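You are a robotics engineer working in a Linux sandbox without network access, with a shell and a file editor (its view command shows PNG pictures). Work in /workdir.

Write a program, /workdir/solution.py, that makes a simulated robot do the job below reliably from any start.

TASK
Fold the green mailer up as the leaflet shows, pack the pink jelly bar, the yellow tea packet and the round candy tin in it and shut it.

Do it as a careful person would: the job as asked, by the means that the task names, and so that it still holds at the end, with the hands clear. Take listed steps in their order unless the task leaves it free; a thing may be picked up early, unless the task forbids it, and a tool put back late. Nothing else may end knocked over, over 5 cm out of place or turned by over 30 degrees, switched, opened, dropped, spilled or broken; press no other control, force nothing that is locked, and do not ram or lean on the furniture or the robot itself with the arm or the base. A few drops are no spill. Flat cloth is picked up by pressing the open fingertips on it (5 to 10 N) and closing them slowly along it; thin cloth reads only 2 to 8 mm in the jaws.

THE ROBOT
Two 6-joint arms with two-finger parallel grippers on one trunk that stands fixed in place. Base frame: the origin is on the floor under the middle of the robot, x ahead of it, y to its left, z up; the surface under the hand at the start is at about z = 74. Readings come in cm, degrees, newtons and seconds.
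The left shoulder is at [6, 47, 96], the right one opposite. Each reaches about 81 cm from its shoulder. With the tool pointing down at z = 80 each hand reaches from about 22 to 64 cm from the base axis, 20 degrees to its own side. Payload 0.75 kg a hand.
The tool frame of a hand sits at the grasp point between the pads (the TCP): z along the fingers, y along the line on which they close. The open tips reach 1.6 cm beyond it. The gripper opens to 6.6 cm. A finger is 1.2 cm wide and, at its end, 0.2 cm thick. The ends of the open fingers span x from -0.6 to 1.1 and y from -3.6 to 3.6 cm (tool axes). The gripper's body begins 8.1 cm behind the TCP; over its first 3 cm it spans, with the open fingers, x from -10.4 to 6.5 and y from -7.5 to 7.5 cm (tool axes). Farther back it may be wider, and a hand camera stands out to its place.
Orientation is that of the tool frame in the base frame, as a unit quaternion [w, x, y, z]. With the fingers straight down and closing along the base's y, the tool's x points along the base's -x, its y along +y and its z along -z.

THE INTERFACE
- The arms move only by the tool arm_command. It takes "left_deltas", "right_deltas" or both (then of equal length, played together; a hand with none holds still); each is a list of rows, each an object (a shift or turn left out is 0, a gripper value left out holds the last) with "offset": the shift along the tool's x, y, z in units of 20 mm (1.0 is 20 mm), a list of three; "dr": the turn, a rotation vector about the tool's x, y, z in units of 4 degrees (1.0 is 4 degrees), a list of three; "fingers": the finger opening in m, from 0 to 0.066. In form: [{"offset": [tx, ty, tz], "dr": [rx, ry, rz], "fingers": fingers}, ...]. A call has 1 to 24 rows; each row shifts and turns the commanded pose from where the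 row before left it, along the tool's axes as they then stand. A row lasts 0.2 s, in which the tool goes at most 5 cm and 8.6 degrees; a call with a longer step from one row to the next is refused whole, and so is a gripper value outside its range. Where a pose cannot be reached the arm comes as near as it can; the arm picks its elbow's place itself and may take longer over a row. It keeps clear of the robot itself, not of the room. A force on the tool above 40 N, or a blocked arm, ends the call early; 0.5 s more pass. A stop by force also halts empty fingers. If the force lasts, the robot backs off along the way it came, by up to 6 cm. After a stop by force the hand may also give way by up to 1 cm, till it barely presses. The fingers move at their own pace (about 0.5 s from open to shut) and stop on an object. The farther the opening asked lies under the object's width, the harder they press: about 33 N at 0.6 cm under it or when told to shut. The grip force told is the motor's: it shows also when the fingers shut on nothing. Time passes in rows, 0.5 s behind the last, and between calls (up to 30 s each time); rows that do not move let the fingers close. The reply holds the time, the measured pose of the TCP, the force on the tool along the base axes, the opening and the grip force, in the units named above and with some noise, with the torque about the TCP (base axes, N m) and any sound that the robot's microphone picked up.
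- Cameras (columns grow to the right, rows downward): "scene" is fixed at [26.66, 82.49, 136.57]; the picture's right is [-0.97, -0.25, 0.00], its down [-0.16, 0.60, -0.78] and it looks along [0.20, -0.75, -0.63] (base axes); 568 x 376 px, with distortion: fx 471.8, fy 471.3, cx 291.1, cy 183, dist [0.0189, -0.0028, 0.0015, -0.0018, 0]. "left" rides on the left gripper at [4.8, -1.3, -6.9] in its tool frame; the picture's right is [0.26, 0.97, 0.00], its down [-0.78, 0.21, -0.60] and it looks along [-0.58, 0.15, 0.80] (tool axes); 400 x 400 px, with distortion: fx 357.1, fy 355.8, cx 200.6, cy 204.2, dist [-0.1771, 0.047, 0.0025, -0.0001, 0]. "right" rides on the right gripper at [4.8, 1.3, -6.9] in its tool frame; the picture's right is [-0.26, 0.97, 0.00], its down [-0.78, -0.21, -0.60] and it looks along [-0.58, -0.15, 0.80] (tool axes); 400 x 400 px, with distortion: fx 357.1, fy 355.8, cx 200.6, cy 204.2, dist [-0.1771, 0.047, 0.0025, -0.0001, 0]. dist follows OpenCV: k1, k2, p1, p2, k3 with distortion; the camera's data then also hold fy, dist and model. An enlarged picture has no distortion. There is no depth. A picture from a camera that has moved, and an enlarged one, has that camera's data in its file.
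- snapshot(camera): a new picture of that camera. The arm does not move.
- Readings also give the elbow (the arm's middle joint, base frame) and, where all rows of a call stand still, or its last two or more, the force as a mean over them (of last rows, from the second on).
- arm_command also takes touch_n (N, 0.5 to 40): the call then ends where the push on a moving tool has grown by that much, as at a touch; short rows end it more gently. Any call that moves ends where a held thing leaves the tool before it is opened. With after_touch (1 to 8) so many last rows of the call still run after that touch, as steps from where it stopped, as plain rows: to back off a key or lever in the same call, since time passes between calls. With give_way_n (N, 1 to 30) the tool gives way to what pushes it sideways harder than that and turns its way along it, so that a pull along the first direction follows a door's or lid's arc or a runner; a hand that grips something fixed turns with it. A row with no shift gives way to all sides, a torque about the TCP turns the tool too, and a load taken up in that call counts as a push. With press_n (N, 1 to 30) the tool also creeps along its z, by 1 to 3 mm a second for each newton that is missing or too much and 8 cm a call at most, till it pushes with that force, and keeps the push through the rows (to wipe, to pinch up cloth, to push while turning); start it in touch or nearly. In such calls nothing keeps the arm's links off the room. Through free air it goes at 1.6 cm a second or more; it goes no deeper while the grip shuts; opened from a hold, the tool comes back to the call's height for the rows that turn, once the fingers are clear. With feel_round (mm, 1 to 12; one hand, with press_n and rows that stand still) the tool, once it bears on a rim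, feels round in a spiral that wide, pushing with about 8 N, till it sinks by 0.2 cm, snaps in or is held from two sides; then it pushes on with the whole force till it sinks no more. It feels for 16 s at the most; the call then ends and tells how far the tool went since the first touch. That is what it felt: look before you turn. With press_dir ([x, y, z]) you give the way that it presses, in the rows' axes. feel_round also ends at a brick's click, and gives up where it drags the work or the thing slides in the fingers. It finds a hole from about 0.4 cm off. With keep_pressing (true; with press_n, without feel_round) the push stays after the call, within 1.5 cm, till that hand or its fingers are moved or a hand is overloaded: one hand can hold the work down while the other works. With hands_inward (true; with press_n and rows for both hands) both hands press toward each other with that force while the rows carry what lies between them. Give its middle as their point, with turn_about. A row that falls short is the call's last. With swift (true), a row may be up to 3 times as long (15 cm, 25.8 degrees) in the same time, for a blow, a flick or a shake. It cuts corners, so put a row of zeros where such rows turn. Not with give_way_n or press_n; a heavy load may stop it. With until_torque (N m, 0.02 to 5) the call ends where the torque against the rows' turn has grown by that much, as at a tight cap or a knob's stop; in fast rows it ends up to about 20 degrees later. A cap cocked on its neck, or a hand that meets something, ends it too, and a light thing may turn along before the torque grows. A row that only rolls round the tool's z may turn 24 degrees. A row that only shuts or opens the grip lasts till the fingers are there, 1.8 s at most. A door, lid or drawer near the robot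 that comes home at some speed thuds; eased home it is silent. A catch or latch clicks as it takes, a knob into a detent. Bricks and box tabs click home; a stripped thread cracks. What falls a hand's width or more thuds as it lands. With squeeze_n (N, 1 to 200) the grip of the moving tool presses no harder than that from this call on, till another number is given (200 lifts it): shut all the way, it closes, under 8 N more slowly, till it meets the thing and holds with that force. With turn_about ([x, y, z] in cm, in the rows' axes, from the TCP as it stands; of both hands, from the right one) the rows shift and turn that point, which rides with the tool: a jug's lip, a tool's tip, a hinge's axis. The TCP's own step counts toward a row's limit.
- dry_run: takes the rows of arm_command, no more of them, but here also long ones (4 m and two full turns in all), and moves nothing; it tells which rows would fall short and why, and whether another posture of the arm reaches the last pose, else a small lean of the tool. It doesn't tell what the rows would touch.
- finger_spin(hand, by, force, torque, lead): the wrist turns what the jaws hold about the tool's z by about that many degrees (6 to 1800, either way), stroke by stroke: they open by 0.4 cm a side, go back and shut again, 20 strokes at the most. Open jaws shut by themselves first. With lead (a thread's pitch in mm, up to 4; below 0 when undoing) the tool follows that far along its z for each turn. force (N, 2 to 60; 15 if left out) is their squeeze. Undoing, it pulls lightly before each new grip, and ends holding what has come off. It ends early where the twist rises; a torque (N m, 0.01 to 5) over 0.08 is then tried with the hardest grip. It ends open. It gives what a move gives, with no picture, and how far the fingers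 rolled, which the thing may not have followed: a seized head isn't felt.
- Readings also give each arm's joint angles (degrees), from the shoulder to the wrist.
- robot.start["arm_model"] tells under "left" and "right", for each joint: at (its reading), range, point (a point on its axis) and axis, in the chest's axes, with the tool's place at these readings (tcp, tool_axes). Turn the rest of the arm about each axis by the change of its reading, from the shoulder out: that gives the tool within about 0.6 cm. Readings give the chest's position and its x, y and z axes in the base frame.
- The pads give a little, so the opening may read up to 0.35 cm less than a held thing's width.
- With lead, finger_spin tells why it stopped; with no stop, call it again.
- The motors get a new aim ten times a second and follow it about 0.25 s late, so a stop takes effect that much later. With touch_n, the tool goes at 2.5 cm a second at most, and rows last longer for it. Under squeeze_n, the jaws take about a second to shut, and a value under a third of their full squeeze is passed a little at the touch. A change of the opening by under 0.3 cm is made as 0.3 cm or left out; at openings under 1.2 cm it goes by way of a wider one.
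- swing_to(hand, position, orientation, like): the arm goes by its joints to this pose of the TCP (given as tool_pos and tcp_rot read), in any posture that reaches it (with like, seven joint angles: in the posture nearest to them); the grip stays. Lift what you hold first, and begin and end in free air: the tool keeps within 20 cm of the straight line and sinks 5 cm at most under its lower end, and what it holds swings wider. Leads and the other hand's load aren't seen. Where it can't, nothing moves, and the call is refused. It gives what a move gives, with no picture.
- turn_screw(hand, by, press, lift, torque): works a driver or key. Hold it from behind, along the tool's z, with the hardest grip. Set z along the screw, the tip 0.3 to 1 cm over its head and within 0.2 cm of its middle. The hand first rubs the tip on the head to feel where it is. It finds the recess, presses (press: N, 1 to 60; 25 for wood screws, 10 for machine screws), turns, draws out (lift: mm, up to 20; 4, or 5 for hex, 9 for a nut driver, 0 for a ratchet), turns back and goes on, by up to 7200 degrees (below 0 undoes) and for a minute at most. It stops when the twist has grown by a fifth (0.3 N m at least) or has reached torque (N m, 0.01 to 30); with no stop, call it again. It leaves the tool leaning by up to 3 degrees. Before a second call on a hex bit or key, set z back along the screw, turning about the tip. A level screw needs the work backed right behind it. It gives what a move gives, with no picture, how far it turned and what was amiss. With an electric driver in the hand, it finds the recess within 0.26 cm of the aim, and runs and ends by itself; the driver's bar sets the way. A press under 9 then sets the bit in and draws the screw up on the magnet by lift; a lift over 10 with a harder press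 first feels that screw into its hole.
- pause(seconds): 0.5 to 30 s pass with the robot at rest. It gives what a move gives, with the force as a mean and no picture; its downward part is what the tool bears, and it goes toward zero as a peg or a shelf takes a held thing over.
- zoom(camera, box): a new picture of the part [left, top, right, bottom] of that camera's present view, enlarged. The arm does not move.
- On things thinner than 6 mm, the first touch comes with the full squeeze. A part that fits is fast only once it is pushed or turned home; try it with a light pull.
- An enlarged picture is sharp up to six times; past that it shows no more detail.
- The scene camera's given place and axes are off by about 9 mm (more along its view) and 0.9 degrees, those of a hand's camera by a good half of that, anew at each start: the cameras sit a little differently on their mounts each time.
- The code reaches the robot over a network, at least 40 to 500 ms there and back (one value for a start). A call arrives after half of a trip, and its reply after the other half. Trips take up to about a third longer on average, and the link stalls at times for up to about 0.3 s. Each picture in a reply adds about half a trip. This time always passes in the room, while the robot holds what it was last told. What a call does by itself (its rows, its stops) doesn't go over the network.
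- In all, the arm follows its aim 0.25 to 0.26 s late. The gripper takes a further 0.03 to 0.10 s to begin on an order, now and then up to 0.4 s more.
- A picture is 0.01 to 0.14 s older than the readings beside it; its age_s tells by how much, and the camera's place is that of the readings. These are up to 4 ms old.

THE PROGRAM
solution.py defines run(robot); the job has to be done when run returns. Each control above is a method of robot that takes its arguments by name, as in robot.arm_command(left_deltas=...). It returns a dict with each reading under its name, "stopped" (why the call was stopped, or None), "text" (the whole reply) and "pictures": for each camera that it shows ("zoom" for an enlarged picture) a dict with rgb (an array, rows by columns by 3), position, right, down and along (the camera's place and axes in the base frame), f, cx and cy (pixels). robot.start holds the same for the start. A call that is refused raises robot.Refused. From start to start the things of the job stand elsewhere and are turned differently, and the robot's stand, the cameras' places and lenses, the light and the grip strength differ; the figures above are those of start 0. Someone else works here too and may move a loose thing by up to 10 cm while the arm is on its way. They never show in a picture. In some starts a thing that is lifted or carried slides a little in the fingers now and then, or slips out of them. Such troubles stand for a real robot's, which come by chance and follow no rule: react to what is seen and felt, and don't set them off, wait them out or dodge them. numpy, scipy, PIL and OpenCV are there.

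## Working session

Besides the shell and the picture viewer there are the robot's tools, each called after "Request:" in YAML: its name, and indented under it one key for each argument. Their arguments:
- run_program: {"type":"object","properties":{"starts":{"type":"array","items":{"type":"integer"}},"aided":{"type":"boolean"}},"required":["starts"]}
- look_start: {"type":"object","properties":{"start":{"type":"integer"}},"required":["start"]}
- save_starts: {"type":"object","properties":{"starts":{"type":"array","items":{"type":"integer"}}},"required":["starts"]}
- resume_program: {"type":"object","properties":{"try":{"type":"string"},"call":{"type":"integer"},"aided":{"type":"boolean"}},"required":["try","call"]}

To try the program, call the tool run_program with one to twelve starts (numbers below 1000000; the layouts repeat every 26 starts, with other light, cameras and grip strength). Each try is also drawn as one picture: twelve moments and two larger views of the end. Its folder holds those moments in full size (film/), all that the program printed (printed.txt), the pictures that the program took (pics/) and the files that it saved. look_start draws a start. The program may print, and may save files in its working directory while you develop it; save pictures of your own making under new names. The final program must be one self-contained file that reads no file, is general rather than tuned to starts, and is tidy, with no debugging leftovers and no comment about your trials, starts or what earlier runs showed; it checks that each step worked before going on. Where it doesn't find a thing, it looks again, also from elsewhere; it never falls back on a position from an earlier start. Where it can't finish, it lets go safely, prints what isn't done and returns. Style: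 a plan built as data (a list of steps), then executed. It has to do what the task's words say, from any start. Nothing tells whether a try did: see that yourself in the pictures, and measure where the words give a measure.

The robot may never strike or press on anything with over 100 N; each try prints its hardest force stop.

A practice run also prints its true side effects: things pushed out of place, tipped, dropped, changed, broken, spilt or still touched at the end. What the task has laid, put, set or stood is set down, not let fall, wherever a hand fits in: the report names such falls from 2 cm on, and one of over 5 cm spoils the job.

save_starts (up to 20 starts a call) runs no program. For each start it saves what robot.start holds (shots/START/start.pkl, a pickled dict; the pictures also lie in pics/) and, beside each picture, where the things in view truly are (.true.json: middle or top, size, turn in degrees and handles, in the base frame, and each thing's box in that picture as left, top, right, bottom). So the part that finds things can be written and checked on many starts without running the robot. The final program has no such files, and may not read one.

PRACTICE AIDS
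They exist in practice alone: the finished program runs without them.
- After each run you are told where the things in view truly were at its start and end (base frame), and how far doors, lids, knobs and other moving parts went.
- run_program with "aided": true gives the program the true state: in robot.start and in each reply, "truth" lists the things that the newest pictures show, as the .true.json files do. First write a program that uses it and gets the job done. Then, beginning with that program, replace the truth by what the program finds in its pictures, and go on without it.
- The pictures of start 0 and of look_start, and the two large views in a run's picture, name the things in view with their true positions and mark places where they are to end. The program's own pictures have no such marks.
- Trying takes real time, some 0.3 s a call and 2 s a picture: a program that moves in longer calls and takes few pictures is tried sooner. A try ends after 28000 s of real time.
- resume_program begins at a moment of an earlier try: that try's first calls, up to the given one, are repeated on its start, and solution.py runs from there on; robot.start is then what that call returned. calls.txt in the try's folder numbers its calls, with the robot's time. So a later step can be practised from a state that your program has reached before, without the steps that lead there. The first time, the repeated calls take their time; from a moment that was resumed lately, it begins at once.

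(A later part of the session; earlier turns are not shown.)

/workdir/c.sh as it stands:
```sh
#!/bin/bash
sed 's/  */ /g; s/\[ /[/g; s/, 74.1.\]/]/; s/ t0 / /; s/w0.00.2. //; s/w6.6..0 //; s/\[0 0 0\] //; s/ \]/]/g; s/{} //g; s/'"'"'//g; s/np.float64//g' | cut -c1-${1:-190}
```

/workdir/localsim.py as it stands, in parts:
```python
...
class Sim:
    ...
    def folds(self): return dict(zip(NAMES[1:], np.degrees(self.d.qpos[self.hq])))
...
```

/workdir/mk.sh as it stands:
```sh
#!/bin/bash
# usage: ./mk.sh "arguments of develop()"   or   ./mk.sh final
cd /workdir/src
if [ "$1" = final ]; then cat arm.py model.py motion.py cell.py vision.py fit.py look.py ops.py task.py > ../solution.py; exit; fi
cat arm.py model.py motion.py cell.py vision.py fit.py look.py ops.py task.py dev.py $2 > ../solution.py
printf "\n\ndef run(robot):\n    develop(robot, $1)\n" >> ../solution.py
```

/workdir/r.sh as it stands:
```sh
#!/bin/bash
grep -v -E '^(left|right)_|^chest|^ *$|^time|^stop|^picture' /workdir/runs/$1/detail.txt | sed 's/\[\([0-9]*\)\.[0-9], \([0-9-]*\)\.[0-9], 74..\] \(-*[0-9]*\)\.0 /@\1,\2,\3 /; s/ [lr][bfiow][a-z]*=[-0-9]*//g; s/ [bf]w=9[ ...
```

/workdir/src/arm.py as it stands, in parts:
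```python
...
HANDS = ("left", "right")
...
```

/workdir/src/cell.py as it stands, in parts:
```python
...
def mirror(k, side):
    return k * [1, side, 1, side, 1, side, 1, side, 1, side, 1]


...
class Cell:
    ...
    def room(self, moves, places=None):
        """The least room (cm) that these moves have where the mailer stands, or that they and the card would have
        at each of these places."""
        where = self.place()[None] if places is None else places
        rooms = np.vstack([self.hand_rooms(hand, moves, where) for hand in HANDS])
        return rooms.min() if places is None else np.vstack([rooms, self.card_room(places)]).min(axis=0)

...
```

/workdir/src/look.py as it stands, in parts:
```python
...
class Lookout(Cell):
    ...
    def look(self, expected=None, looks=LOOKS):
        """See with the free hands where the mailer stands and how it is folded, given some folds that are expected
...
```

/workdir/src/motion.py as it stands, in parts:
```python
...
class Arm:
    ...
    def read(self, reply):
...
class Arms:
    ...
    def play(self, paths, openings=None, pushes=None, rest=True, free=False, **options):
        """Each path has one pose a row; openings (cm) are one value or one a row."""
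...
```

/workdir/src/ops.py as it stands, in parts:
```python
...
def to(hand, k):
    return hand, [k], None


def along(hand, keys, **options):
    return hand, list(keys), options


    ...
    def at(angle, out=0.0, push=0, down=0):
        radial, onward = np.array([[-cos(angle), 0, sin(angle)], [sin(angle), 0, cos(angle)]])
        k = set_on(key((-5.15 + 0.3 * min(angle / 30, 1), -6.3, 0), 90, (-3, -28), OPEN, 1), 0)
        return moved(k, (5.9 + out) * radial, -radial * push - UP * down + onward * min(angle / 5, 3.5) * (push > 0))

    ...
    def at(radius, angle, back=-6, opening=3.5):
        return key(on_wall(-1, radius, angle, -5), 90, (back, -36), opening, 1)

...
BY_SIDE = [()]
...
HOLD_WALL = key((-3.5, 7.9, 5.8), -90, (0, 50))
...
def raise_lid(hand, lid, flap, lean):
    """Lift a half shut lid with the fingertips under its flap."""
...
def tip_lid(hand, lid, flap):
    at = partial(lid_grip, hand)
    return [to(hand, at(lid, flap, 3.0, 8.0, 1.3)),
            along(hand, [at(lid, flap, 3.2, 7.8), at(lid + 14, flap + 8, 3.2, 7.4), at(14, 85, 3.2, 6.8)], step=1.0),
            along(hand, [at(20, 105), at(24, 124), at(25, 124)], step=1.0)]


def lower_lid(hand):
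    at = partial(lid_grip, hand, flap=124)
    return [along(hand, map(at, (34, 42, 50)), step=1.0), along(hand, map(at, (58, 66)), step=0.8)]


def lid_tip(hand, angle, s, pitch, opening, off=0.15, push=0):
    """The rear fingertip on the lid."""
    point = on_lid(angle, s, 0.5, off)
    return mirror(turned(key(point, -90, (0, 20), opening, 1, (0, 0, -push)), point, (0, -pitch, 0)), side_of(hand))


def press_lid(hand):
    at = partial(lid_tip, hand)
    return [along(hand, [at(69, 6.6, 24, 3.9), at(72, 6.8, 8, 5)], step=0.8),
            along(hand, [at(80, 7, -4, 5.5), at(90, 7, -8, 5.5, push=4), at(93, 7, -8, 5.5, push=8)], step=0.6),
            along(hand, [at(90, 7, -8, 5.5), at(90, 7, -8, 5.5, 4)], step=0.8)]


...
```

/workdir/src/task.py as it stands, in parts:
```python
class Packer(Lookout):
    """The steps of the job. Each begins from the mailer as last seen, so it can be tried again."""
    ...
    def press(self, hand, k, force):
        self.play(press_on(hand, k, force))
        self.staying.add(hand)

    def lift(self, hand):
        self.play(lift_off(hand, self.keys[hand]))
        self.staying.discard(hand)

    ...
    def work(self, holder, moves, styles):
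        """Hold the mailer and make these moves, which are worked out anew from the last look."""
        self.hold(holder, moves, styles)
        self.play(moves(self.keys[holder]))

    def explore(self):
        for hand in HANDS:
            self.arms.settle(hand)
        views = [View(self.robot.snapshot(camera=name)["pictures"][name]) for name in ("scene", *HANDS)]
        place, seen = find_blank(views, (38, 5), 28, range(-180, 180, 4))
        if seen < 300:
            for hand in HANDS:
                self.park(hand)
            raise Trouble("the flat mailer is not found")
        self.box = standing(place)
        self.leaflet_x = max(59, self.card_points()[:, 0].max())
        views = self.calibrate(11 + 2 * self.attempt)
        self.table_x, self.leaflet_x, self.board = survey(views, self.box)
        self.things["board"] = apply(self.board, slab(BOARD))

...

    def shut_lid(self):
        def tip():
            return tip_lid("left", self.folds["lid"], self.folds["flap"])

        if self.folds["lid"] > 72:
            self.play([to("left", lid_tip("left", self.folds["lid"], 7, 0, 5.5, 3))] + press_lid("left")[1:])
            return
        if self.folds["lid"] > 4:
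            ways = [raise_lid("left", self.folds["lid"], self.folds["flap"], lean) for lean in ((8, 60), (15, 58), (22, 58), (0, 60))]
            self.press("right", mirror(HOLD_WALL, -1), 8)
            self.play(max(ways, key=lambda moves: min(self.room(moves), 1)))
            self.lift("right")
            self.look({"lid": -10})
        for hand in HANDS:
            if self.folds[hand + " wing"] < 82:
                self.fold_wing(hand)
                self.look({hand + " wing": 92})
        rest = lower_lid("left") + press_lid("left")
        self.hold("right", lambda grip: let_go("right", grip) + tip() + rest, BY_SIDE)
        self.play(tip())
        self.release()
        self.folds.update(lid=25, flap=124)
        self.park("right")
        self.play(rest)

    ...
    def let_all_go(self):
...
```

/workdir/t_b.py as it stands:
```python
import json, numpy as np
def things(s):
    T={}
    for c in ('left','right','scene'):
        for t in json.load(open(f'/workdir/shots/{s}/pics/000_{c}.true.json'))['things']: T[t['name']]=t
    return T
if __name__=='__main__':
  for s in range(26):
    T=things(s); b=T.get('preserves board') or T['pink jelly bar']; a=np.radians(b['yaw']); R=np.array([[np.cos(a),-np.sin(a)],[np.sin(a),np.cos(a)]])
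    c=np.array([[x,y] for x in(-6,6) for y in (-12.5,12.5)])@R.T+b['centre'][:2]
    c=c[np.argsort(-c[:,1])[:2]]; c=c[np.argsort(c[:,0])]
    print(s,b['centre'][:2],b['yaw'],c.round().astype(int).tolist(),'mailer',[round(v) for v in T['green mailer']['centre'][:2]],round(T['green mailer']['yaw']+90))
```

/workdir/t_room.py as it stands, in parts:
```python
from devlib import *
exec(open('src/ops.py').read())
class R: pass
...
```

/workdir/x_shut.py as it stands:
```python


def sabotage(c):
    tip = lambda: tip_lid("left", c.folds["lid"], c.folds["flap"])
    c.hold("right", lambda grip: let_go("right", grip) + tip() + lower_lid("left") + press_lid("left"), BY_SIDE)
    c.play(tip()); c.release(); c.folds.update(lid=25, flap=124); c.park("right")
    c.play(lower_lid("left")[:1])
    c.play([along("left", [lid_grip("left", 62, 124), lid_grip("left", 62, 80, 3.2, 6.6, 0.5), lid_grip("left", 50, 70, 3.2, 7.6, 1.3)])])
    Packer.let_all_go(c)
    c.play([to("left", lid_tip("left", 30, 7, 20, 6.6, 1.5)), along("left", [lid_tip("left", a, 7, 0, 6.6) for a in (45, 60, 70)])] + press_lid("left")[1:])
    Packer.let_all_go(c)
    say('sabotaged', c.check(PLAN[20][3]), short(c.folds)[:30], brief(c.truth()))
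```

Request:
resume_program:
  try: "069_start89"
  call: 424
  aided: true

```text
start 89: the program crashed; ended at 912 s after 16 calls; force stops 1, the hardest at 48 N; side effects: gift lid is still touched; gift flap is still touched; picture: runs/073_start89/film.png
truly, at the start (base frame, cm): green mailer middle [36.6, 8.9, 74.1], turned -84.0 degrees; pink jelly bar middle [42.1, -27.7, 75.8], turned -12.0 degrees; green mailer inside top [37.0, 9.0, 74.3], turned -84.0 degrees; yellow tea packet middle [43.6, -20.3, 75.8], turned -12.0 degrees; round candy tin middle [40.4, -35.9, 75.8], turned -12.0 degrees; preserves board middle [42.0, -28.3, 74.4], turned -12.0 degrees; green mailer front wall middle [28.6, 8.1, 74.1], turned to -0.0 degrees (shut 90.0, open 0.0); green mailer right outer wall middle [37.7, -2.3, 74.1], turned to -0.0 degrees (shut 90.0, open 0.0); green mailer right front ear middle [29.8, -2.1, 74.1], turned to -0.0 degrees (shut 90.0, open 0.0); green mailer back wall middle [44.6, 9.7, 74.1], turned to -0.0 degrees (shut 90.0, open 0.0); green mailer right wall top middle [38.0, -5.5, 74.1], turned to -0.0 degrees (shut 90.0, open 0.0); green mailer right back ear middle [45.5, -0.5, 74.1], turned to 0.0 degrees (shut 90.0, open 0.0); green mailer right inner wall middle [38.4, -8.6, 74.1], turned to -0.0 degrees (shut 90.0, open 0.0); green mailer left outer wall middle [35.5, 20.1, 74.1], turned to -0.0 degrees (shut 90.0, open 0.0); green mailer left front ear middle [27.7, 18.3, 74.1], turned to -0.0 degrees (shut 90.0, open 0.0); green mailer left back ear middle [43.5, 19.9, 74.1], turned to 0.0 degrees (shut 90.0, open 0.0)
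truly, at the end (base frame, cm): green mailer middle [38.0, 0.4, 74.1], turned -60.0 degrees; pink jelly bar middle [37.3, 3.6, 75.2], turned -151.0 degrees; yellow tea packet middle [40.0, -0.9, 75.2], turned 31.0 degrees; round candy tin middle [39.0, 0.8, 77.0], turned 161.0 degrees; green mailer tuck flap middle [35.2, -1.2, 87.2], turned to 71.0 degrees (shut 90.0, open 0.0); green mailer lid middle [39.8, 1.5, 84.0], turned to 35.1 degrees (shut 90.0, open 0.0); green mailer left lid wing middle [34.7, 6.8, 82.7], turned to 91.7 degrees (shut 90.0, open 0.0); green mailer right lid wing middle [41.9, -5.5, 82.7], turned to 92.8 degrees (shut 90.0, open 0.0); green mailer left wall top middle [34.0, 7.4, 80.0], turned to 80.7 degrees (shut 90.0, open 0.0); green mailer front wall middle [33.6, -2.2, 77.0], turned to 89.8 degrees (shut 90.0, open 0.0); green mailer right wall top middle [42.1, -6.5, 80.0], turned to 80.1 degrees (shut 90.0, open 0.0); green mailer left inner wall middle [34.2, 7.0, 77.2], turned to 98.5 degrees (shut 90.0, open 0.0); green mailer left outer wall middle [33.8, 7.6, 77.1], turned to 89.6 degrees (shut 90.0, open 0.0); green mailer back wall middle [42.4, 3.0, 77.1], turned to 91.3 degrees (shut 90.0, open 0.0); green mailer right inner wall middle [41.9, -6.2, 77.2], turned to 99.1 degrees (shut 90.0, open 0.0); green mailer right front ear middle [39.6, -8.0, 76.9], turned to 89.5 degrees (shut 90.0, open 0.0)
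truly, parts that move: green mailer front wall turns from 90 (shut) to 0 (open) degrees: -0 at the start, -0 to 89.8 on the way, 89.8 at the end; green mailer right outer wall turns from 90 (shut) to 0 (open) degrees: -0 at the start, -0 to 89.7 on the way, 89.6 at the end; green mailer right front ear turns from 90 (shut) to 0 (open) degrees: -0 at the start, -0 to 89.5 on the way, 89.5 at the end; green mailer back wall turns from 90 (shut) to 0 (open) degrees: -0 at the start, -0 to 91.3 on the way, 91.3 at the end; green mailer right wall top turns from 90 (shut) to 0 (open) degrees: -0 at the start, -0 to 80.8 on the way, 80.1 at the end; green mailer right back ear turns from 90 (shut) to 0 (open) degrees: 0 at the start, 0 to 89.5 on the way, 89.5 at the end; green mailer right inner wall turns from 90 (shut) to 0 (open) degrees: -0 at the start, -0 to 99.8 on the way, 99.1 at the end; green mailer left outer wall turns from 90 (shut) to 0 (open) degrees: -0 at the start, -0 to 89.6 on the way, 89.6 at the end
Traceback (most recent call last):
  File "solution.py", line 2628, in run
    develop(robot, resume='069', prepare=sabotage)
    ~~~~~~~^^^^^^^^^^^^^^^^^^^^^^^^^^^^^^^^^^^^^^^
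  File "solution.py", line 2596, in develop
    if prepare: prepare(c)
                ~~~~~~~^^^
  File "solution.py", line 2622, in sabotage
    c.play([to("left", lid_tip("left", 30, 7, 20, 6.6, 1.5)), along("left", [lid_tip("left", a, 7, 0, 6.6) for a in (45, 60, 70)])] + press_lid("left")[1:])
    ~~~~~~^^^^^^^^^^^^^^^^^^^^^^^^^^^^^^^^^^^^^^^^^^^^^^^^^^^^^^^^^^^^^^^^^^^^^^^^^^^^^^^^^^^^^^^^^^^^^^^^^^^^^^^^^^^^^^^^^^^^^^^^^^^^^^^^^^^^^^^^^^^^^^^^^^
  File "solution.py", line 677, in play
    self.follow(hand, keys, **options)
    ~~~~~~~~~~~^^^^^^^^^^^^^^^^^^^^^^^
  File "solution.py", line 2553, in follow
    try: super().follow(hand, keys, *a, **kw)
         ~~~~~~~~~~~~~~^^^^^^^^^^^^^^^^^^^^^^
  File "solution.py", line 661, in follow
    self.arms.play({hand: [self.box @ key_pose(k) for k in rows]},
    ~~~~~~~~~~~~~~^^^^^^^^^^^^^^^^^^^^^^^^^^^^^^^^^^^^^^^^^^^^^^^^
  File "solution.py", line 462, in play
    raise Stopped(reply["stopped"] or "a hand fell short")
<run_path>.Stopped: stopped in row 4 (left hand): the force on the tool passed its limit at 48 N (the readings are from after the stop); the commanded pose is now the measured one
```

```bash
cd /workdir && cut -c1-120 runs/073_start89/log.txt; ./r.sh 073_start89 14 50
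```

```text
ight_elbow: [4.6, -48.0, 126.48]
left joints allow a turn about the tools z of: [170.0, -170.0]cut: runs/073_start89/log.txt: No such file or directory
```

```bash
cd /workdir && python - <<'E'
s=open('x_shut.py').read()
i=s.index('    c.play([to("left", lid_tip('); j=s.index('    Packer.let_all_go(c)\n    say')
s=s[:i]+'''    c.look({"lid": 30, "flap": 68}); at = partial(lid_grip, "left")
    c.play([to("left", at(30, 68, 3.0, 8.0, 1.3)), along("left", [at(30, 68, 3.2, 7.8), at(30, 85, 3.2, 6.8), at(30, 105), at(30, 124)], step=1.0)] + lower_lid("left") + press_lid("left"))
'''+s[j:]
open('x_shut.py','w').write(s)
E
./mk.sh "resume='069', prepare=sabotage" /workdir/x_shut.py
```

```text
(no output)
```

Request:
resume_program:
  try: "069_start89"
  call: 424
  aided: true

```text
start 89: the program ran to its end; ended at 1269 s after 187 calls; force stops 0; side effects: none; picture: runs/074_start89/film.png
truly, at the start (base frame, cm): green mailer middle [36.6, 8.9, 74.1], turned -84.0 degrees; pink jelly bar middle [42.1, -27.7, 75.8], turned -12.0 degrees; green mailer inside top [37.0, 9.0, 74.3], turned -84.0 degrees; yellow tea packet middle [43.6, -20.3, 75.8], turned -12.0 degrees; round candy tin middle [40.4, -35.9, 75.8], turned -12.0 degrees; preserves board middle [42.0, -28.3, 74.4], turned -12.0 degrees; green mailer front wall middle [28.6, 8.1, 74.1], turned to -0.0 degrees (shut 90.0, open 0.0); green mailer right outer wall middle [37.7, -2.3, 74.1], turned to -0.0 degrees (shut 90.0, open 0.0); green mailer right front ear middle [29.8, -2.1, 74.1], turned to -0.0 degrees (shut 90.0, open 0.0); green mailer back wall middle [44.6, 9.7, 74.1], turned to -0.0 degrees (shut 90.0, open 0.0); green mailer right wall top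 middle [38.0, -5.5, 74.1], turned to -0.0 degrees (shut 90.0, open 0.0); green mailer right back ear middle [45.5, -0.5, 74.1], turned to 0.0 degrees (shut 90.0, open 0.0); green mailer right inner wall middle [38.4, -8.6, 74.1], turned to -0.0 degrees (shut 90.0, open 0.0); green mailer left outer wall middle [35.5, 20.1, 74.1], turned to -0.0 degrees (shut 90.0, open 0.0); green mailer left front ear middle [27.7, 18.3, 74.1], turned to -0.0 degrees (shut 90.0, open 0.0); green mailer left back ear middle [43.5, 19.9, 74.1], turned to 0.0 degrees (shut 90.0, open 0.0)
truly, at the end (base frame, cm): green mailer middle [41.2, 11.4, 74.1], turned -71.0 degrees; napkin middle [41.1, 62.0, 75.6], its own corners [[32.4, 66.1, 74.5], [43.9, 70.6, 74.6], [46.9, 55.7, 77.3], [39.6, 52.8, 74.4]], 37% lying open; preserves board middle [42.0, -28.3, 74.4], turned -12.0 degrees; green mailer left wall top middle [38.6, 19.0, 80.0], turned to 81.1 degrees (shut 90.0, open 0.0); green mailer left outer wall middle [38.5, 19.3, 77.1], turned to 89.6 degrees (shut 90.0, open 0.0); green mailer left inner wall middle [38.7, 18.6, 77.2], turned to 98.1 degrees (shut 90.0, open 0.0); green mailer left lid wing middle [39.0, 18.2, 77.6], turned to 91.2 degrees (shut 90.0, open 0.0); green mailer right wall top middle [43.8, 3.8, 80.0], turned to 81.4 degrees (shut 90.0, open 0.0); green mailer right outer wall middle [43.9, 3.5, 77.1], turned to 89.6 degrees (shut 90.0, open 0.0); green mailer right inner wall middle [43.6, 4.2, 77.2], turned to 97.8 degrees (shut 90.0, open 0.0); green mailer right lid wing middle [43.6, 4.7, 77.6], turned to 92.4 degrees (shut 90.0, open 0.0)
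truly, parts that move: green mailer front wall turns from 90 (shut) to 0 (open) degrees: -0 at the start, -0 to 91.3 on the way, 89.2 at the end; green mailer right outer wall turns from 90 (shut) to 0 (open) degrees: -0 at the start, -0 to 89.7 on the way, 89.6 at the end; green mailer right front ear turns from 90 (shut) to 0 (open) degrees: -0 at the start, -0 to 89.5 on the way, 89.4 at the end; green mailer back wall turns from 90 (shut) to 0 (open) degrees: -0 at the start, -0 to 91.3 on the way, 91.2 at the end; green mailer right wall top turns from 90 (shut) to 0 (open) degrees: -0 at the start, -0 to 82.3 on the way, 81.4 at the end; green mailer right back ear turns from 90 (shut) to 0 (open) degrees: 0 at the start, 0 to 89.5 on the way, 89.5 at the end; green mailer right inner wall turns from 90 (shut) to 0 (open) degrees: -0 at the start, -0 to 101.6 on the way, 97.8 at the end; green mailer left outer wall turns from 90 (shut) to 0 (open) degrees: -0 at the start, -0 to 89.6 on the way, 89.6 at the end
```

```bash
cd /workdir && cut -c1-120 runs/074_start89/log.txt; ./r.sh 074_start89 18 50
```

```text
sabotaged the lid panel stands at 50 degrees f=90 b=90 l=50 fl=51 lfe=90 lb [38.0, 3.0, 74.1] -63.0 t0 bw=91 fw=91 liw=9
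  ! 507 Trouble('the lid panel stands at 52 degrees') []
  ! 563 Trouble('the lid panel stands at 48 degrees') []
20 [461] shut the lid x3 t=1257 cpu=52 [41 11 19] l=93 fl=88
end [41.2, 11.4, 74.1] -71.0 t0 liw=98 llw=91 low=90 lwt=81 riw=98 rlw=92 row=90 rwt=81
449 go l [-1.62 0.69 9.55] lag0.5 w5.50/0 [0 1 -9] @38,3,-63 llw=92 l=67 rlw=93 tf=54 
454 LOOK lr m0 [38.1 2.8 26.5] l=49 fl=53 miss [-0.12 -0.09] -0.3 true
459 LOOK lr m0 [38.1 2.9 26.] l=50 fl=51 miss [-0.17 -0.05] -0.6 true fl=55
== 20 shut the lid
462 to r [-3.54 -7.84 8.23] lag0.3 [-12 0 1] @38,3,-63 llw=92 l=47 rlw=93 tf=55 
463 go r [-3.65 -8.21 5.96] lag0.6 [-3 0 2] @38,3,-63 llw=92 l=47 rlw=93 tf=55 
465 to l [-5.11 8.89 9.9] lag0.8 [0 -3 3] @38,3,-63 llw=92 l=47 rlw=93 tf=55 
466 go l [10.26 4.88 16.28] lag0.2 [-9 10 3] @44,4,-102 llw=92 l=35 rlw=93 tf=54 
467 go l [1.32 9.13 16.11] lag0.5 [5 -13 -7] @44,4,-102 llw=92 l=35 rlw=93 tf=54 
468 go r [-3.7 -7.91 8.36] lag0.4 [13 2 -8] @44,4,-102 llw=92 l=35 rlw=93 tf=54 
473 LOOK lr m14 [44.5 4.6 -12.] l=50 fl=51 miss [-0.16 -0.11] 0.2 true fl=54 l=35
478 LOOK lr m0 [44.6 4.7 -12.3] l=35 fl=53 miss [-0.1 -0.03] 0.4 true
479 to r [-4.24 -7.95 8.29] lag0.1 w3.76/0 [0 6 1] @44,4,-102 llw=92 l=35 rlw=93 tf=54 
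480 go r [-1.01 -7.85 4.19] lag0.3 w0.84/33 [-1 -4 1] @44,4,-101 llw=92 l=35 rlw=93 tf=59 
483 LOOK l m0 [45. 4.2 -11.2] l=38 fl=53 miss [0.1 -0.37] 0.3 true fl=59
drag [45.05 4.23 -11.19] -> [43. 7.5 14.]
484 dragged r [-1.72 -7.48 4.15] lag0.1 w0.84/33 [3 4 4] @42,8,-77 llw=92 l=35 rlw=93 tf=59 
486 LOOK l m0 [42.5 7.6 12.9] l=37 fl=56 miss [-0.2 -0.28] -0.4 true
487 to l [1.5 0.57 13.14] lag0.1 w5.50/0 [-2 4 2] @42,8,-77 llw=92 l=35 rlw=93 tf=59 
488 go l [3.76 0.6 12.25] lag0.4 w4.83/0 [-18 17 0] @42,8,-77 bw=89 llw=92 l=38 rlw=93 tf=68 
489 go l [3.28 0.48 13.08] lag1.3 w3.28/0 [15 -12 7] @42,8,-77 bw=89 llw=92 l=39 rlw=93 tf=67 
490 go r [-4.85 -7.53 8.13] lag0.5 w3.42/0 [9 11 -8] @41,7,-79 fw=89 llw=92 l=38 rlw=93 tf=42 
492 park right
493 go l [0.35 0.45 10.1] lag0.3 w3.30/0 [9 -17 -4] @41,7,-60 fw=89 llw=92 l=69 rlw=93 tf=55 
494 go l [-0.5 0.31 9.03] lag0.4 w3.30/0 [2 -2 5] @41,7,-60 fw=89 llw=92 l=84 rlw=93 tf=55 
495 go l [-1.02 0.52 8.25] lag0.2 w5.04/0 [-7 15 2] @39,7,-60 llw=92 l=80 rlw=93 tf=54 
496 go l [-1.57 0.58 6.37] lag0.7 w5.50/0 [3 -3 22] @39,7,-60 llw=92 l=85 rlw=93 tf=54 
497 go l [-1.68 0.67 9.45] lag0.5 w5.52/0 [-1 1 -8] @39,7,-60 llw=92 l=64 rlw=93 tf=54 
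502 LOOK lr m0 [39.8 7. 29.5] l=51 fl=51 miss [-0.01 -0.03] -0.4 true fl=55
507 LOOK lr m0 [39.7 6.9 29.2] l=52 fl=51 miss [-0.17 -0.03] -0.6 true fl=55
TROUBLE Trouble(the lid panel stands at 52 degrees)
512 LOOK lr m0 [39.7 6.8 29.5] l=52 fl=51 miss [-0.21 -0.12] -0.4 true fl=55
517 LOOK lr m0 [39.7 6.9 29.3] l=51 fl=51 miss [-0.15 -0.05] -0.6 true fl=55
```

```bash
cd /workdir && python - <<'E'
def cut(p,a,b,new):
    s=open(p).read(); i=s.index(a); j=s.index(b,i); open(p,'w').write(s[:i]+new+s[j:])
O='src/ops.py'; T='src/task.py'
cut(T,"    def shut_lid(self):","        for hand in HANDS:\n            if self.folds[hand + \" wing\"] < 82",'''    def raise_lid(self):
        """Lift a half shut lid. Under a low one there is no room to grip the mailer, so a fingertip holds it down."""
        def moves(_):
            ways = [raise_lid("left", self.folds["lid"], self.folds["flap"], (back, 59)) for back in (8, 15, 22, 0)]
            return max(ways, key=lambda way: min(self.room(way), 1))

        if self.folds["lid"] < 42:
            self.work("right", moves, BY_SIDE)
        else:
            self.press("right", mirror(HOLD_WALL, -1), 16)
            self.play(moves(None))
            self.lift("right")
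        self.look({"lid": -10})

    def shut_lid(self):
        def tip():
            return tip_lid("left", self.folds["lid"], self.folds["flap"])

        if self.folds["lid"] > 72:
            self.play([to("left", lid_tip("left", self.folds["lid"], 7, 0, 5.5, 3))] + press_lid("left")[1:])
            return
        for _ in range(3):
            if self.folds["lid"] > 4:
                self.raise_lid()
''')
E
./mk.sh "resume='069', prepare=sabotage" /workdir/x_shut.py
```

```text
(no output)
```

Request:
resume_program:
  try: "069_start89"
  call: 424
  aided: true

```text
start 89: the program ran to its end; ended at 1072 s after 89 calls; force stops 0; side effects: none; picture: runs/075_start89/film.png
truly, at the start (base frame, cm): green mailer middle [36.6, 8.9, 74.1], turned -84.0 degrees; pink jelly bar middle [42.1, -27.7, 75.8], turned -12.0 degrees; green mailer inside top [37.0, 9.0, 74.3], turned -84.0 degrees; yellow tea packet middle [43.6, -20.3, 75.8], turned -12.0 degrees; round candy tin middle [40.4, -35.9, 75.8], turned -12.0 degrees; preserves board middle [42.0, -28.3, 74.4], turned -12.0 degrees; green mailer front wall middle [28.6, 8.1, 74.1], turned to -0.0 degrees (shut 90.0, open 0.0); green mailer right outer wall middle [37.7, -2.3, 74.1], turned to -0.0 degrees (shut 90.0, open 0.0); green mailer right front ear middle [29.8, -2.1, 74.1], turned to -0.0 degrees (shut 90.0, open 0.0); green mailer back wall middle [44.6, 9.7, 74.1], turned to -0.0 degrees (shut 90.0, open 0.0); green mailer right wall top middle [38.0, -5.5, 74.1], turned to -0.0 degrees (shut 90.0, open 0.0); green mailer right back ear middle [45.5, -0.5, 74.1], turned to 0.0 degrees (shut 90.0, open 0.0); green mailer right inner wall middle [38.4,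 -8.6, 74.1], turned to -0.0 degrees (shut 90.0, open 0.0); green mailer left outer wall middle [35.5, 20.1, 74.1], turned to -0.0 degrees (shut 90.0, open 0.0); green mailer left front ear middle [27.7, 18.3, 74.1], turned to -0.0 degrees (shut 90.0, open 0.0); green mailer left back ear middle [43.5, 19.9, 74.1], turned to 0.0 degrees (shut 90.0, open 0.0)
truly, at the end (base frame, cm): green mailer middle [40.1, 6.8, 74.1], turned -60.0 degrees; napkin middle [41.1, 62.0, 75.6], its own corners [[32.4, 66.1, 74.5], [43.9, 70.6, 74.6], [46.9, 55.7, 77.3], [39.6, 52.8, 74.4]], 37% lying open; preserves board middle [42.0, -28.3, 74.4], turned -12.0 degrees; green mailer right wall top middle [44.0, -0.2, 80.0], turned to 79.6 degrees (shut 90.0, open 0.0); green mailer right outer wall middle [44.2, -0.5, 77.1], turned to 89.6 degrees (shut 90.0, open 0.0); green mailer right inner wall middle [43.8, 0.1, 77.3], turned to 99.5 degrees (shut 90.0, open 0.0); green mailer front wall middle [35.6, 4.2, 77.0], turned to 89.1 degrees (shut 90.0, open 0.0); green mailer tuck flap middle [35.8, 4.4, 76.9], turned to 88.2 degrees (shut 90.0, open 0.0); green mailer left wall top middle [36.1, 13.8, 80.0], turned to 80.8 degrees (shut 90.0, open 0.0); green mailer lid middle [40.1, 6.8, 79.7], turned to 91.3 degrees (shut 90.0, open 0.0); green mailer left outer wall middle [36.0, 14.1, 77.1], turned to 89.6 degrees (shut 90.0, open 0.0); green mailer left inner wall middle [36.3, 13.4, 77.2], turned to 98.4 degrees (shut 90.0, open 0.0); green mailer left lid wing middle [36.6, 13.1, 77.6], turned to 91.5 degrees (shut 90.0, open 0.0)
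truly, parts that move: green mailer front wall turns from 90 (shut) to 0 (open) degrees: -0 at the start, -0 to 91.2 on the way, 89.1 at the end; green mailer right outer wall turns from 90 (shut) to 0 (open) degrees: -0 at the start, -0 to 89.7 on the way, 89.6 at the end; green mailer right front ear turns from 90 (shut) to 0 (open) degrees: -0 at the start, -0 to 89.5 on the way, 89.4 at the end; green mailer back wall turns from 90 (shut) to 0 (open) degrees: -0 at the start, -0 to 91.3 on the way, 91.3 at the end; green mailer right wall top turns from 90 (shut) to 0 (open) degrees: -0 at the start, -0 to 81.3 on the way, 79.6 at the end; green mailer right back ear turns from 90 (shut) to 0 (open) degrees: 0 at the start, 0 to 89.5 on the way, 89.5 at the end; green mailer right inner wall turns from 90 (shut) to 0 (open) degrees: -0 at the start, -0 to 100.3 on the way, 99.5 at the end; green mailer left outer wall turns from 90 (shut) to 0 (open) degrees: -0 at the start, -0 to 89.6 on the way, 89.6 at the end
```

```bash
cd /workdir && cut -c1-120 runs/075_start89/log.txt; ./r.sh 075_start89 21 56 100
```

```text
sabotaged the lid panel stands at 49 degrees f=90 b=90 l=49 fl=49 lfe=90 lb [37.5, 2.7, 74.1] -61.0 t0 bw=91 fw=91 liw=9
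20 [461] shut the lid x1 t=1061 cpu=21 [40  7 29] l=93 fl=124
end [40.1, 6.8, 74.1] -60.0 t0 bw=92 fw=89 liw=98 llw=92 low=90 lwt=81 l=91 riw=100 rlw=93 row=90 rwt=80 tf=88
== 20 shut the lid
462 to r [-3.19 -7.78 8.52] lag0.3 [3 0 1] @37,2,-61 llw=92 l=47 rlw=93 tf=53 
463 go r [-4.58 -9.02 3.48] lag3.3 [7 0 1] @37,2,-61 llw=92 l=46 rlw=93 tf=53 
465 to l [-5.33 9.22 9.78] lag0.4 [0 -1 6] @37,2,-61 llw=92 l=46 rlw=93 tf=53 
466 go l [10.42 4.68 16.54] lag0.3 [-10 11 2] @43,4,-93 llw=92 l=36 rlw=93 tf=53 
467 go l [1.35 9.08 16.33] lag0.5 [4 -13 -7] @43,4,-93 llw=92 l=36 rlw=93 tf=53 
468 go r [-3.78 -7.87 8.2] lag0.6 [7 1 -7] @43,4,-93 llw=92 l=36 rlw=93 tf=53 
473 LOOK lr m13 [43.2 4. -3.4] l=49 fl=49 miss [-0.05 -0.09] -0.2 true fl=53 l=36
478 LOOK lr m0 [43.2 4.1 -3.5] l=36 fl=51 miss [-0.09 -0.06] 0.1 true
479 to r [-4.1 -7.8 8.41] lag0.2 w3.80/0 [-1 -1 1] @43,4,-93 llw=92 l=36 rlw=93 tf=53 
480 go r [-0.96 -7.82 4.27] lag0.4 w0.86/33 [-4 -11 3] @43,4,-92 llw=92 l=36 rlw=93 tf=59 
483 LOOK l m0 [43.9 3.7 -2.5] l=39 fl=55 miss [0.01 -0.34] 0.4 true fl=59
484 to l [-4.03 9.42 10.94] lag0.3 [-4 1 2] @43,4,-93 llw=92 l=36 rlw=93 tf=59 
485 go l [9.86 4.92 16.05] lag0.4 [-24 7 1] @44,4,-95 t1 bw=89 fw=89 llw=92 l=-33 rlw=93 tf=36 
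486 go l [1.52 9.48 16.11] lag0.3 [17 -7 -6] @44,4,-95 bw=89 fw=89 llw=92 l=-5 rlw=93 tf=53 
489 LOOK l m0 [44.3 3.6 -4.] l=-6 fl=53 miss [0. -0.29] 0.4 true
drag [44.26 3.63 -4.05] -> [40. 6. 30.]
490 dragged r [-1.83 -7.56 4.33] lag0.1 w0.84/34 [1 -1 1] @39,6,-60 bw=89 fw=89 l=-5 rlw=93 tf=53 
493 LOOK l m0 [39.8 6.1 30.] l=-6 fl=53 miss [-0.15 -0.26] 0.4 true
494 to l [7.3 0.4 14.35] lag0.6 w5.50/0 [5 -7 0] @39,6,-60 bw=89 fw=89 llw=92 l=-5 rlw=93 tf=53 
495 go l [3.63 0.46 12.62] lag0.1 w4.91/1 [9 -18 -2] @39,6,-60 bw=89 fw=89 llw=92 l=19 rlw=93 tf=80 
496 go l [2.06 0.37 12.18] lag0.5 w3.28/2 [3 -17 1] @39,6,-60 fw=89 llw=92 l=31 rlw=93 tf=119 
497 go r [-4.75 -7.82 8.22] lag0.4 w3.44/0 [12 6 -9] @39,6,-60 fw=89 llw=92 l=31 rlw=93 tf=118 
499 park right
500 go l [0.12 0.36 10.37] lag0.2 w3.30/2 [-1 -2 6] @40,6,-60 fw=89 llw=92 l=54 rlw=93 tf=111 
501 go l [-0.68 0.42 8.87] lag0.2 w3.30/2 [2 17 5] @40,7,-60 fw=89 llw=92 l=68 rlw=93 tf=108 
502 go l [-0.96 0.45 8.01] lag0.3 w5.06/0 [0 1 -6] @40,6,-60 fw=89 llw=92 l=74 rlw=93 tf=102 
503 go l [-1.74 0.74 5.81] lag0.3 w5.33/0 [1 -3 19] @40,6,-61 fw=89 llw=92 l=91 rlw=93 tf=88 
504 go l [-1.76 0.45 9.64] lag0.4 w5.35/0 [-1 1 -10] @40,6,-60 fw=89 llw=92 l=91 rlw=93 tf=88 
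509 LOOK lr m0 [40.2 6.5 29.4] l=93 fl=124 miss [-0.19 -0.08] 0.2 true fl=88
511 park left
512 park right
```

```bash
cd /workdir && ls && cat mk.sh && wc -l src/*.py && nproc
```

```text
c.sh
cal.pkl
callib.py
d.sh
devlib.py
e.sh
f.sh
g.sh
kin.txt
kin_a.txt
kin_b.txt
known.pkl
known.py
l.sh
lat.py
lg.sh
loc.py
localsim.py
looklib.py
mk.sh
mont.py
old
pics
r.sh
rect.py
rep.py
runs
s.sh
shots
solution.py
src
start0
t_all.py
t_b.py
t_c10.py
t_c11.py
t_c3.py
t_c4.py
t_c5.py
t_c6.py
t_c7.py
t_c8.py
t_c9.py
t_cal.py
t_cal2.py
t_cb.py
t_ear.py
t_f1.py
t_f2.py
t_flick.py
t_fr.py
t_g1.py
t_h2.py
t_h3.py
t_h4.py
t_h5.py
t_hh.py
t_i1.py
t_i2.py
t_i3.py
t_k2.py
t_k3.py
t_kin.py
t_l1.py
t_l2.py
t_l3.py
t_l4.py
t_lay.py
t_mv.py
t_mv2.py
t_ph.py
t_r3.py
t_r4.py
t_roll.py
t_room.py
t_room2.py
t_s1.py
t_s2.py
t_s4.py
t_sh.py
t_slot.py
t_st.py
t_top.py
t_v1.py
t_v10.py
t_v11.py
t_v12.py
t_v2.py
t_v3.py
t_v4.py
t_v5.py
t_v6.py
t_v7.py
t_v8.py
t_v9.py
t_x.py
tx.sh
v
x_flick.py
x_shut.py
#!/bin/bash
# usage: ./mk.sh "arguments of develop()"   or   ./mk.sh final
cd /workdir/src
if [ "$1" = final ]; then cat arm.py model.py motion.py cell.py vision.py fit.py look.py ops.py task.py > ../solution.py; exit; fi
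cat arm.py model.py motion.py cell.py vision.py fit.py look.py ops.py task.py dev.py $2 > ../solution.py
printf "\n\ndef run(robot):\n    develop(robot, $1)\n" >> ../solution.py
   128 src/arm.py
   316 src/cell.py
   257 src/dev.py
   173 src/fit.py
   149 src/look.py
   162 src/model.py
   189 src/motion.py
   360 src/ops.py
   536 src/task.py
   353 src/vision.py
  2623 total
2
```

```bash
cd /workdir && export OMP_NUM_THREADS=1 && (python t_kin.py $(seq 0 12) > kin_a.txt 2>&1 & python t_kin.py $(seq 13 25) > kin_b.txt 2>&1; wait); tail -n 30 kin_a.txt | cut -c1-200; tail -n 30 kin_b.txt | cut -c1-200
```

```text
0 sim864 cpu29 gap1.6@1 s2 d9 t10  
1 sim878 cpu26 gap1.6@1 s2s2 d9 t9  
2 sim836 cpu24 gap1.6@1 s2 d10 t9  
3 sim878 cpu28 gap1.6@1 s2 d10 t10  
4 sim821 cpu25 gap1.6@1  d12 t9  
5 sim869 cpu28 gap1.6@1 s2 d11 t10  
6 sim877 cpu26 gap1.6@1 s2s2 d11 t9  
7 sim825 cpu23 gap1.6@1 s2 d8 t9  
8 sim863 cpu27 gap1.6@1 s2 d12 t9  
9 sim851 cpu26 gap1.6@1 s2 d13 t9  
10 sim892 cpu26 gap1.6@1 s2s2 d12 t9  
11 sim839 cpu24 gap1.6@1  d12 t9  
12 sim951 cpu36 gap1.6@1 s2s2 d14 t12  8:board-0.4
13 sim963 cpu41 gap1.6@1 s2 d16 t14  12:board-0.1 14:board-0.1
14 sim833 cpu23 gap1.6@1  d11 t9  
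15 sim854 cpu27 gap1.6@1 s2 d11 t9  
16 sim853 cpu26 gap1.6@1 s2 d9 t9  
17 sim921 cpu35 gap1.6@1 s2 d14 t12  
18 sim861 cpu25 gap1.6@1 s2 d10 t9  
19 sim888 cpu26 gap1.6@1 s2s2 d11 t9  
20 sim874 cpu26 gap1.6@1 s2 d12 t9  
21 sim863 cpu26 gap1.6@1 s2 d13 t9  
22 sim896 cpu26 gap1.6@1 s2s2 d11 t9  1:-0.3(r.reach-0.1,r.j2-0.3)
23 sim875 cpu27 gap1.6@1 s2 d12 t10  8:board-0.1
24 sim892 cpu27 gap1.6@1 s2 d14 t10  1:board-0.1
25 sim856 cpu24 gap1.6@1 s2 d10 t9  
```

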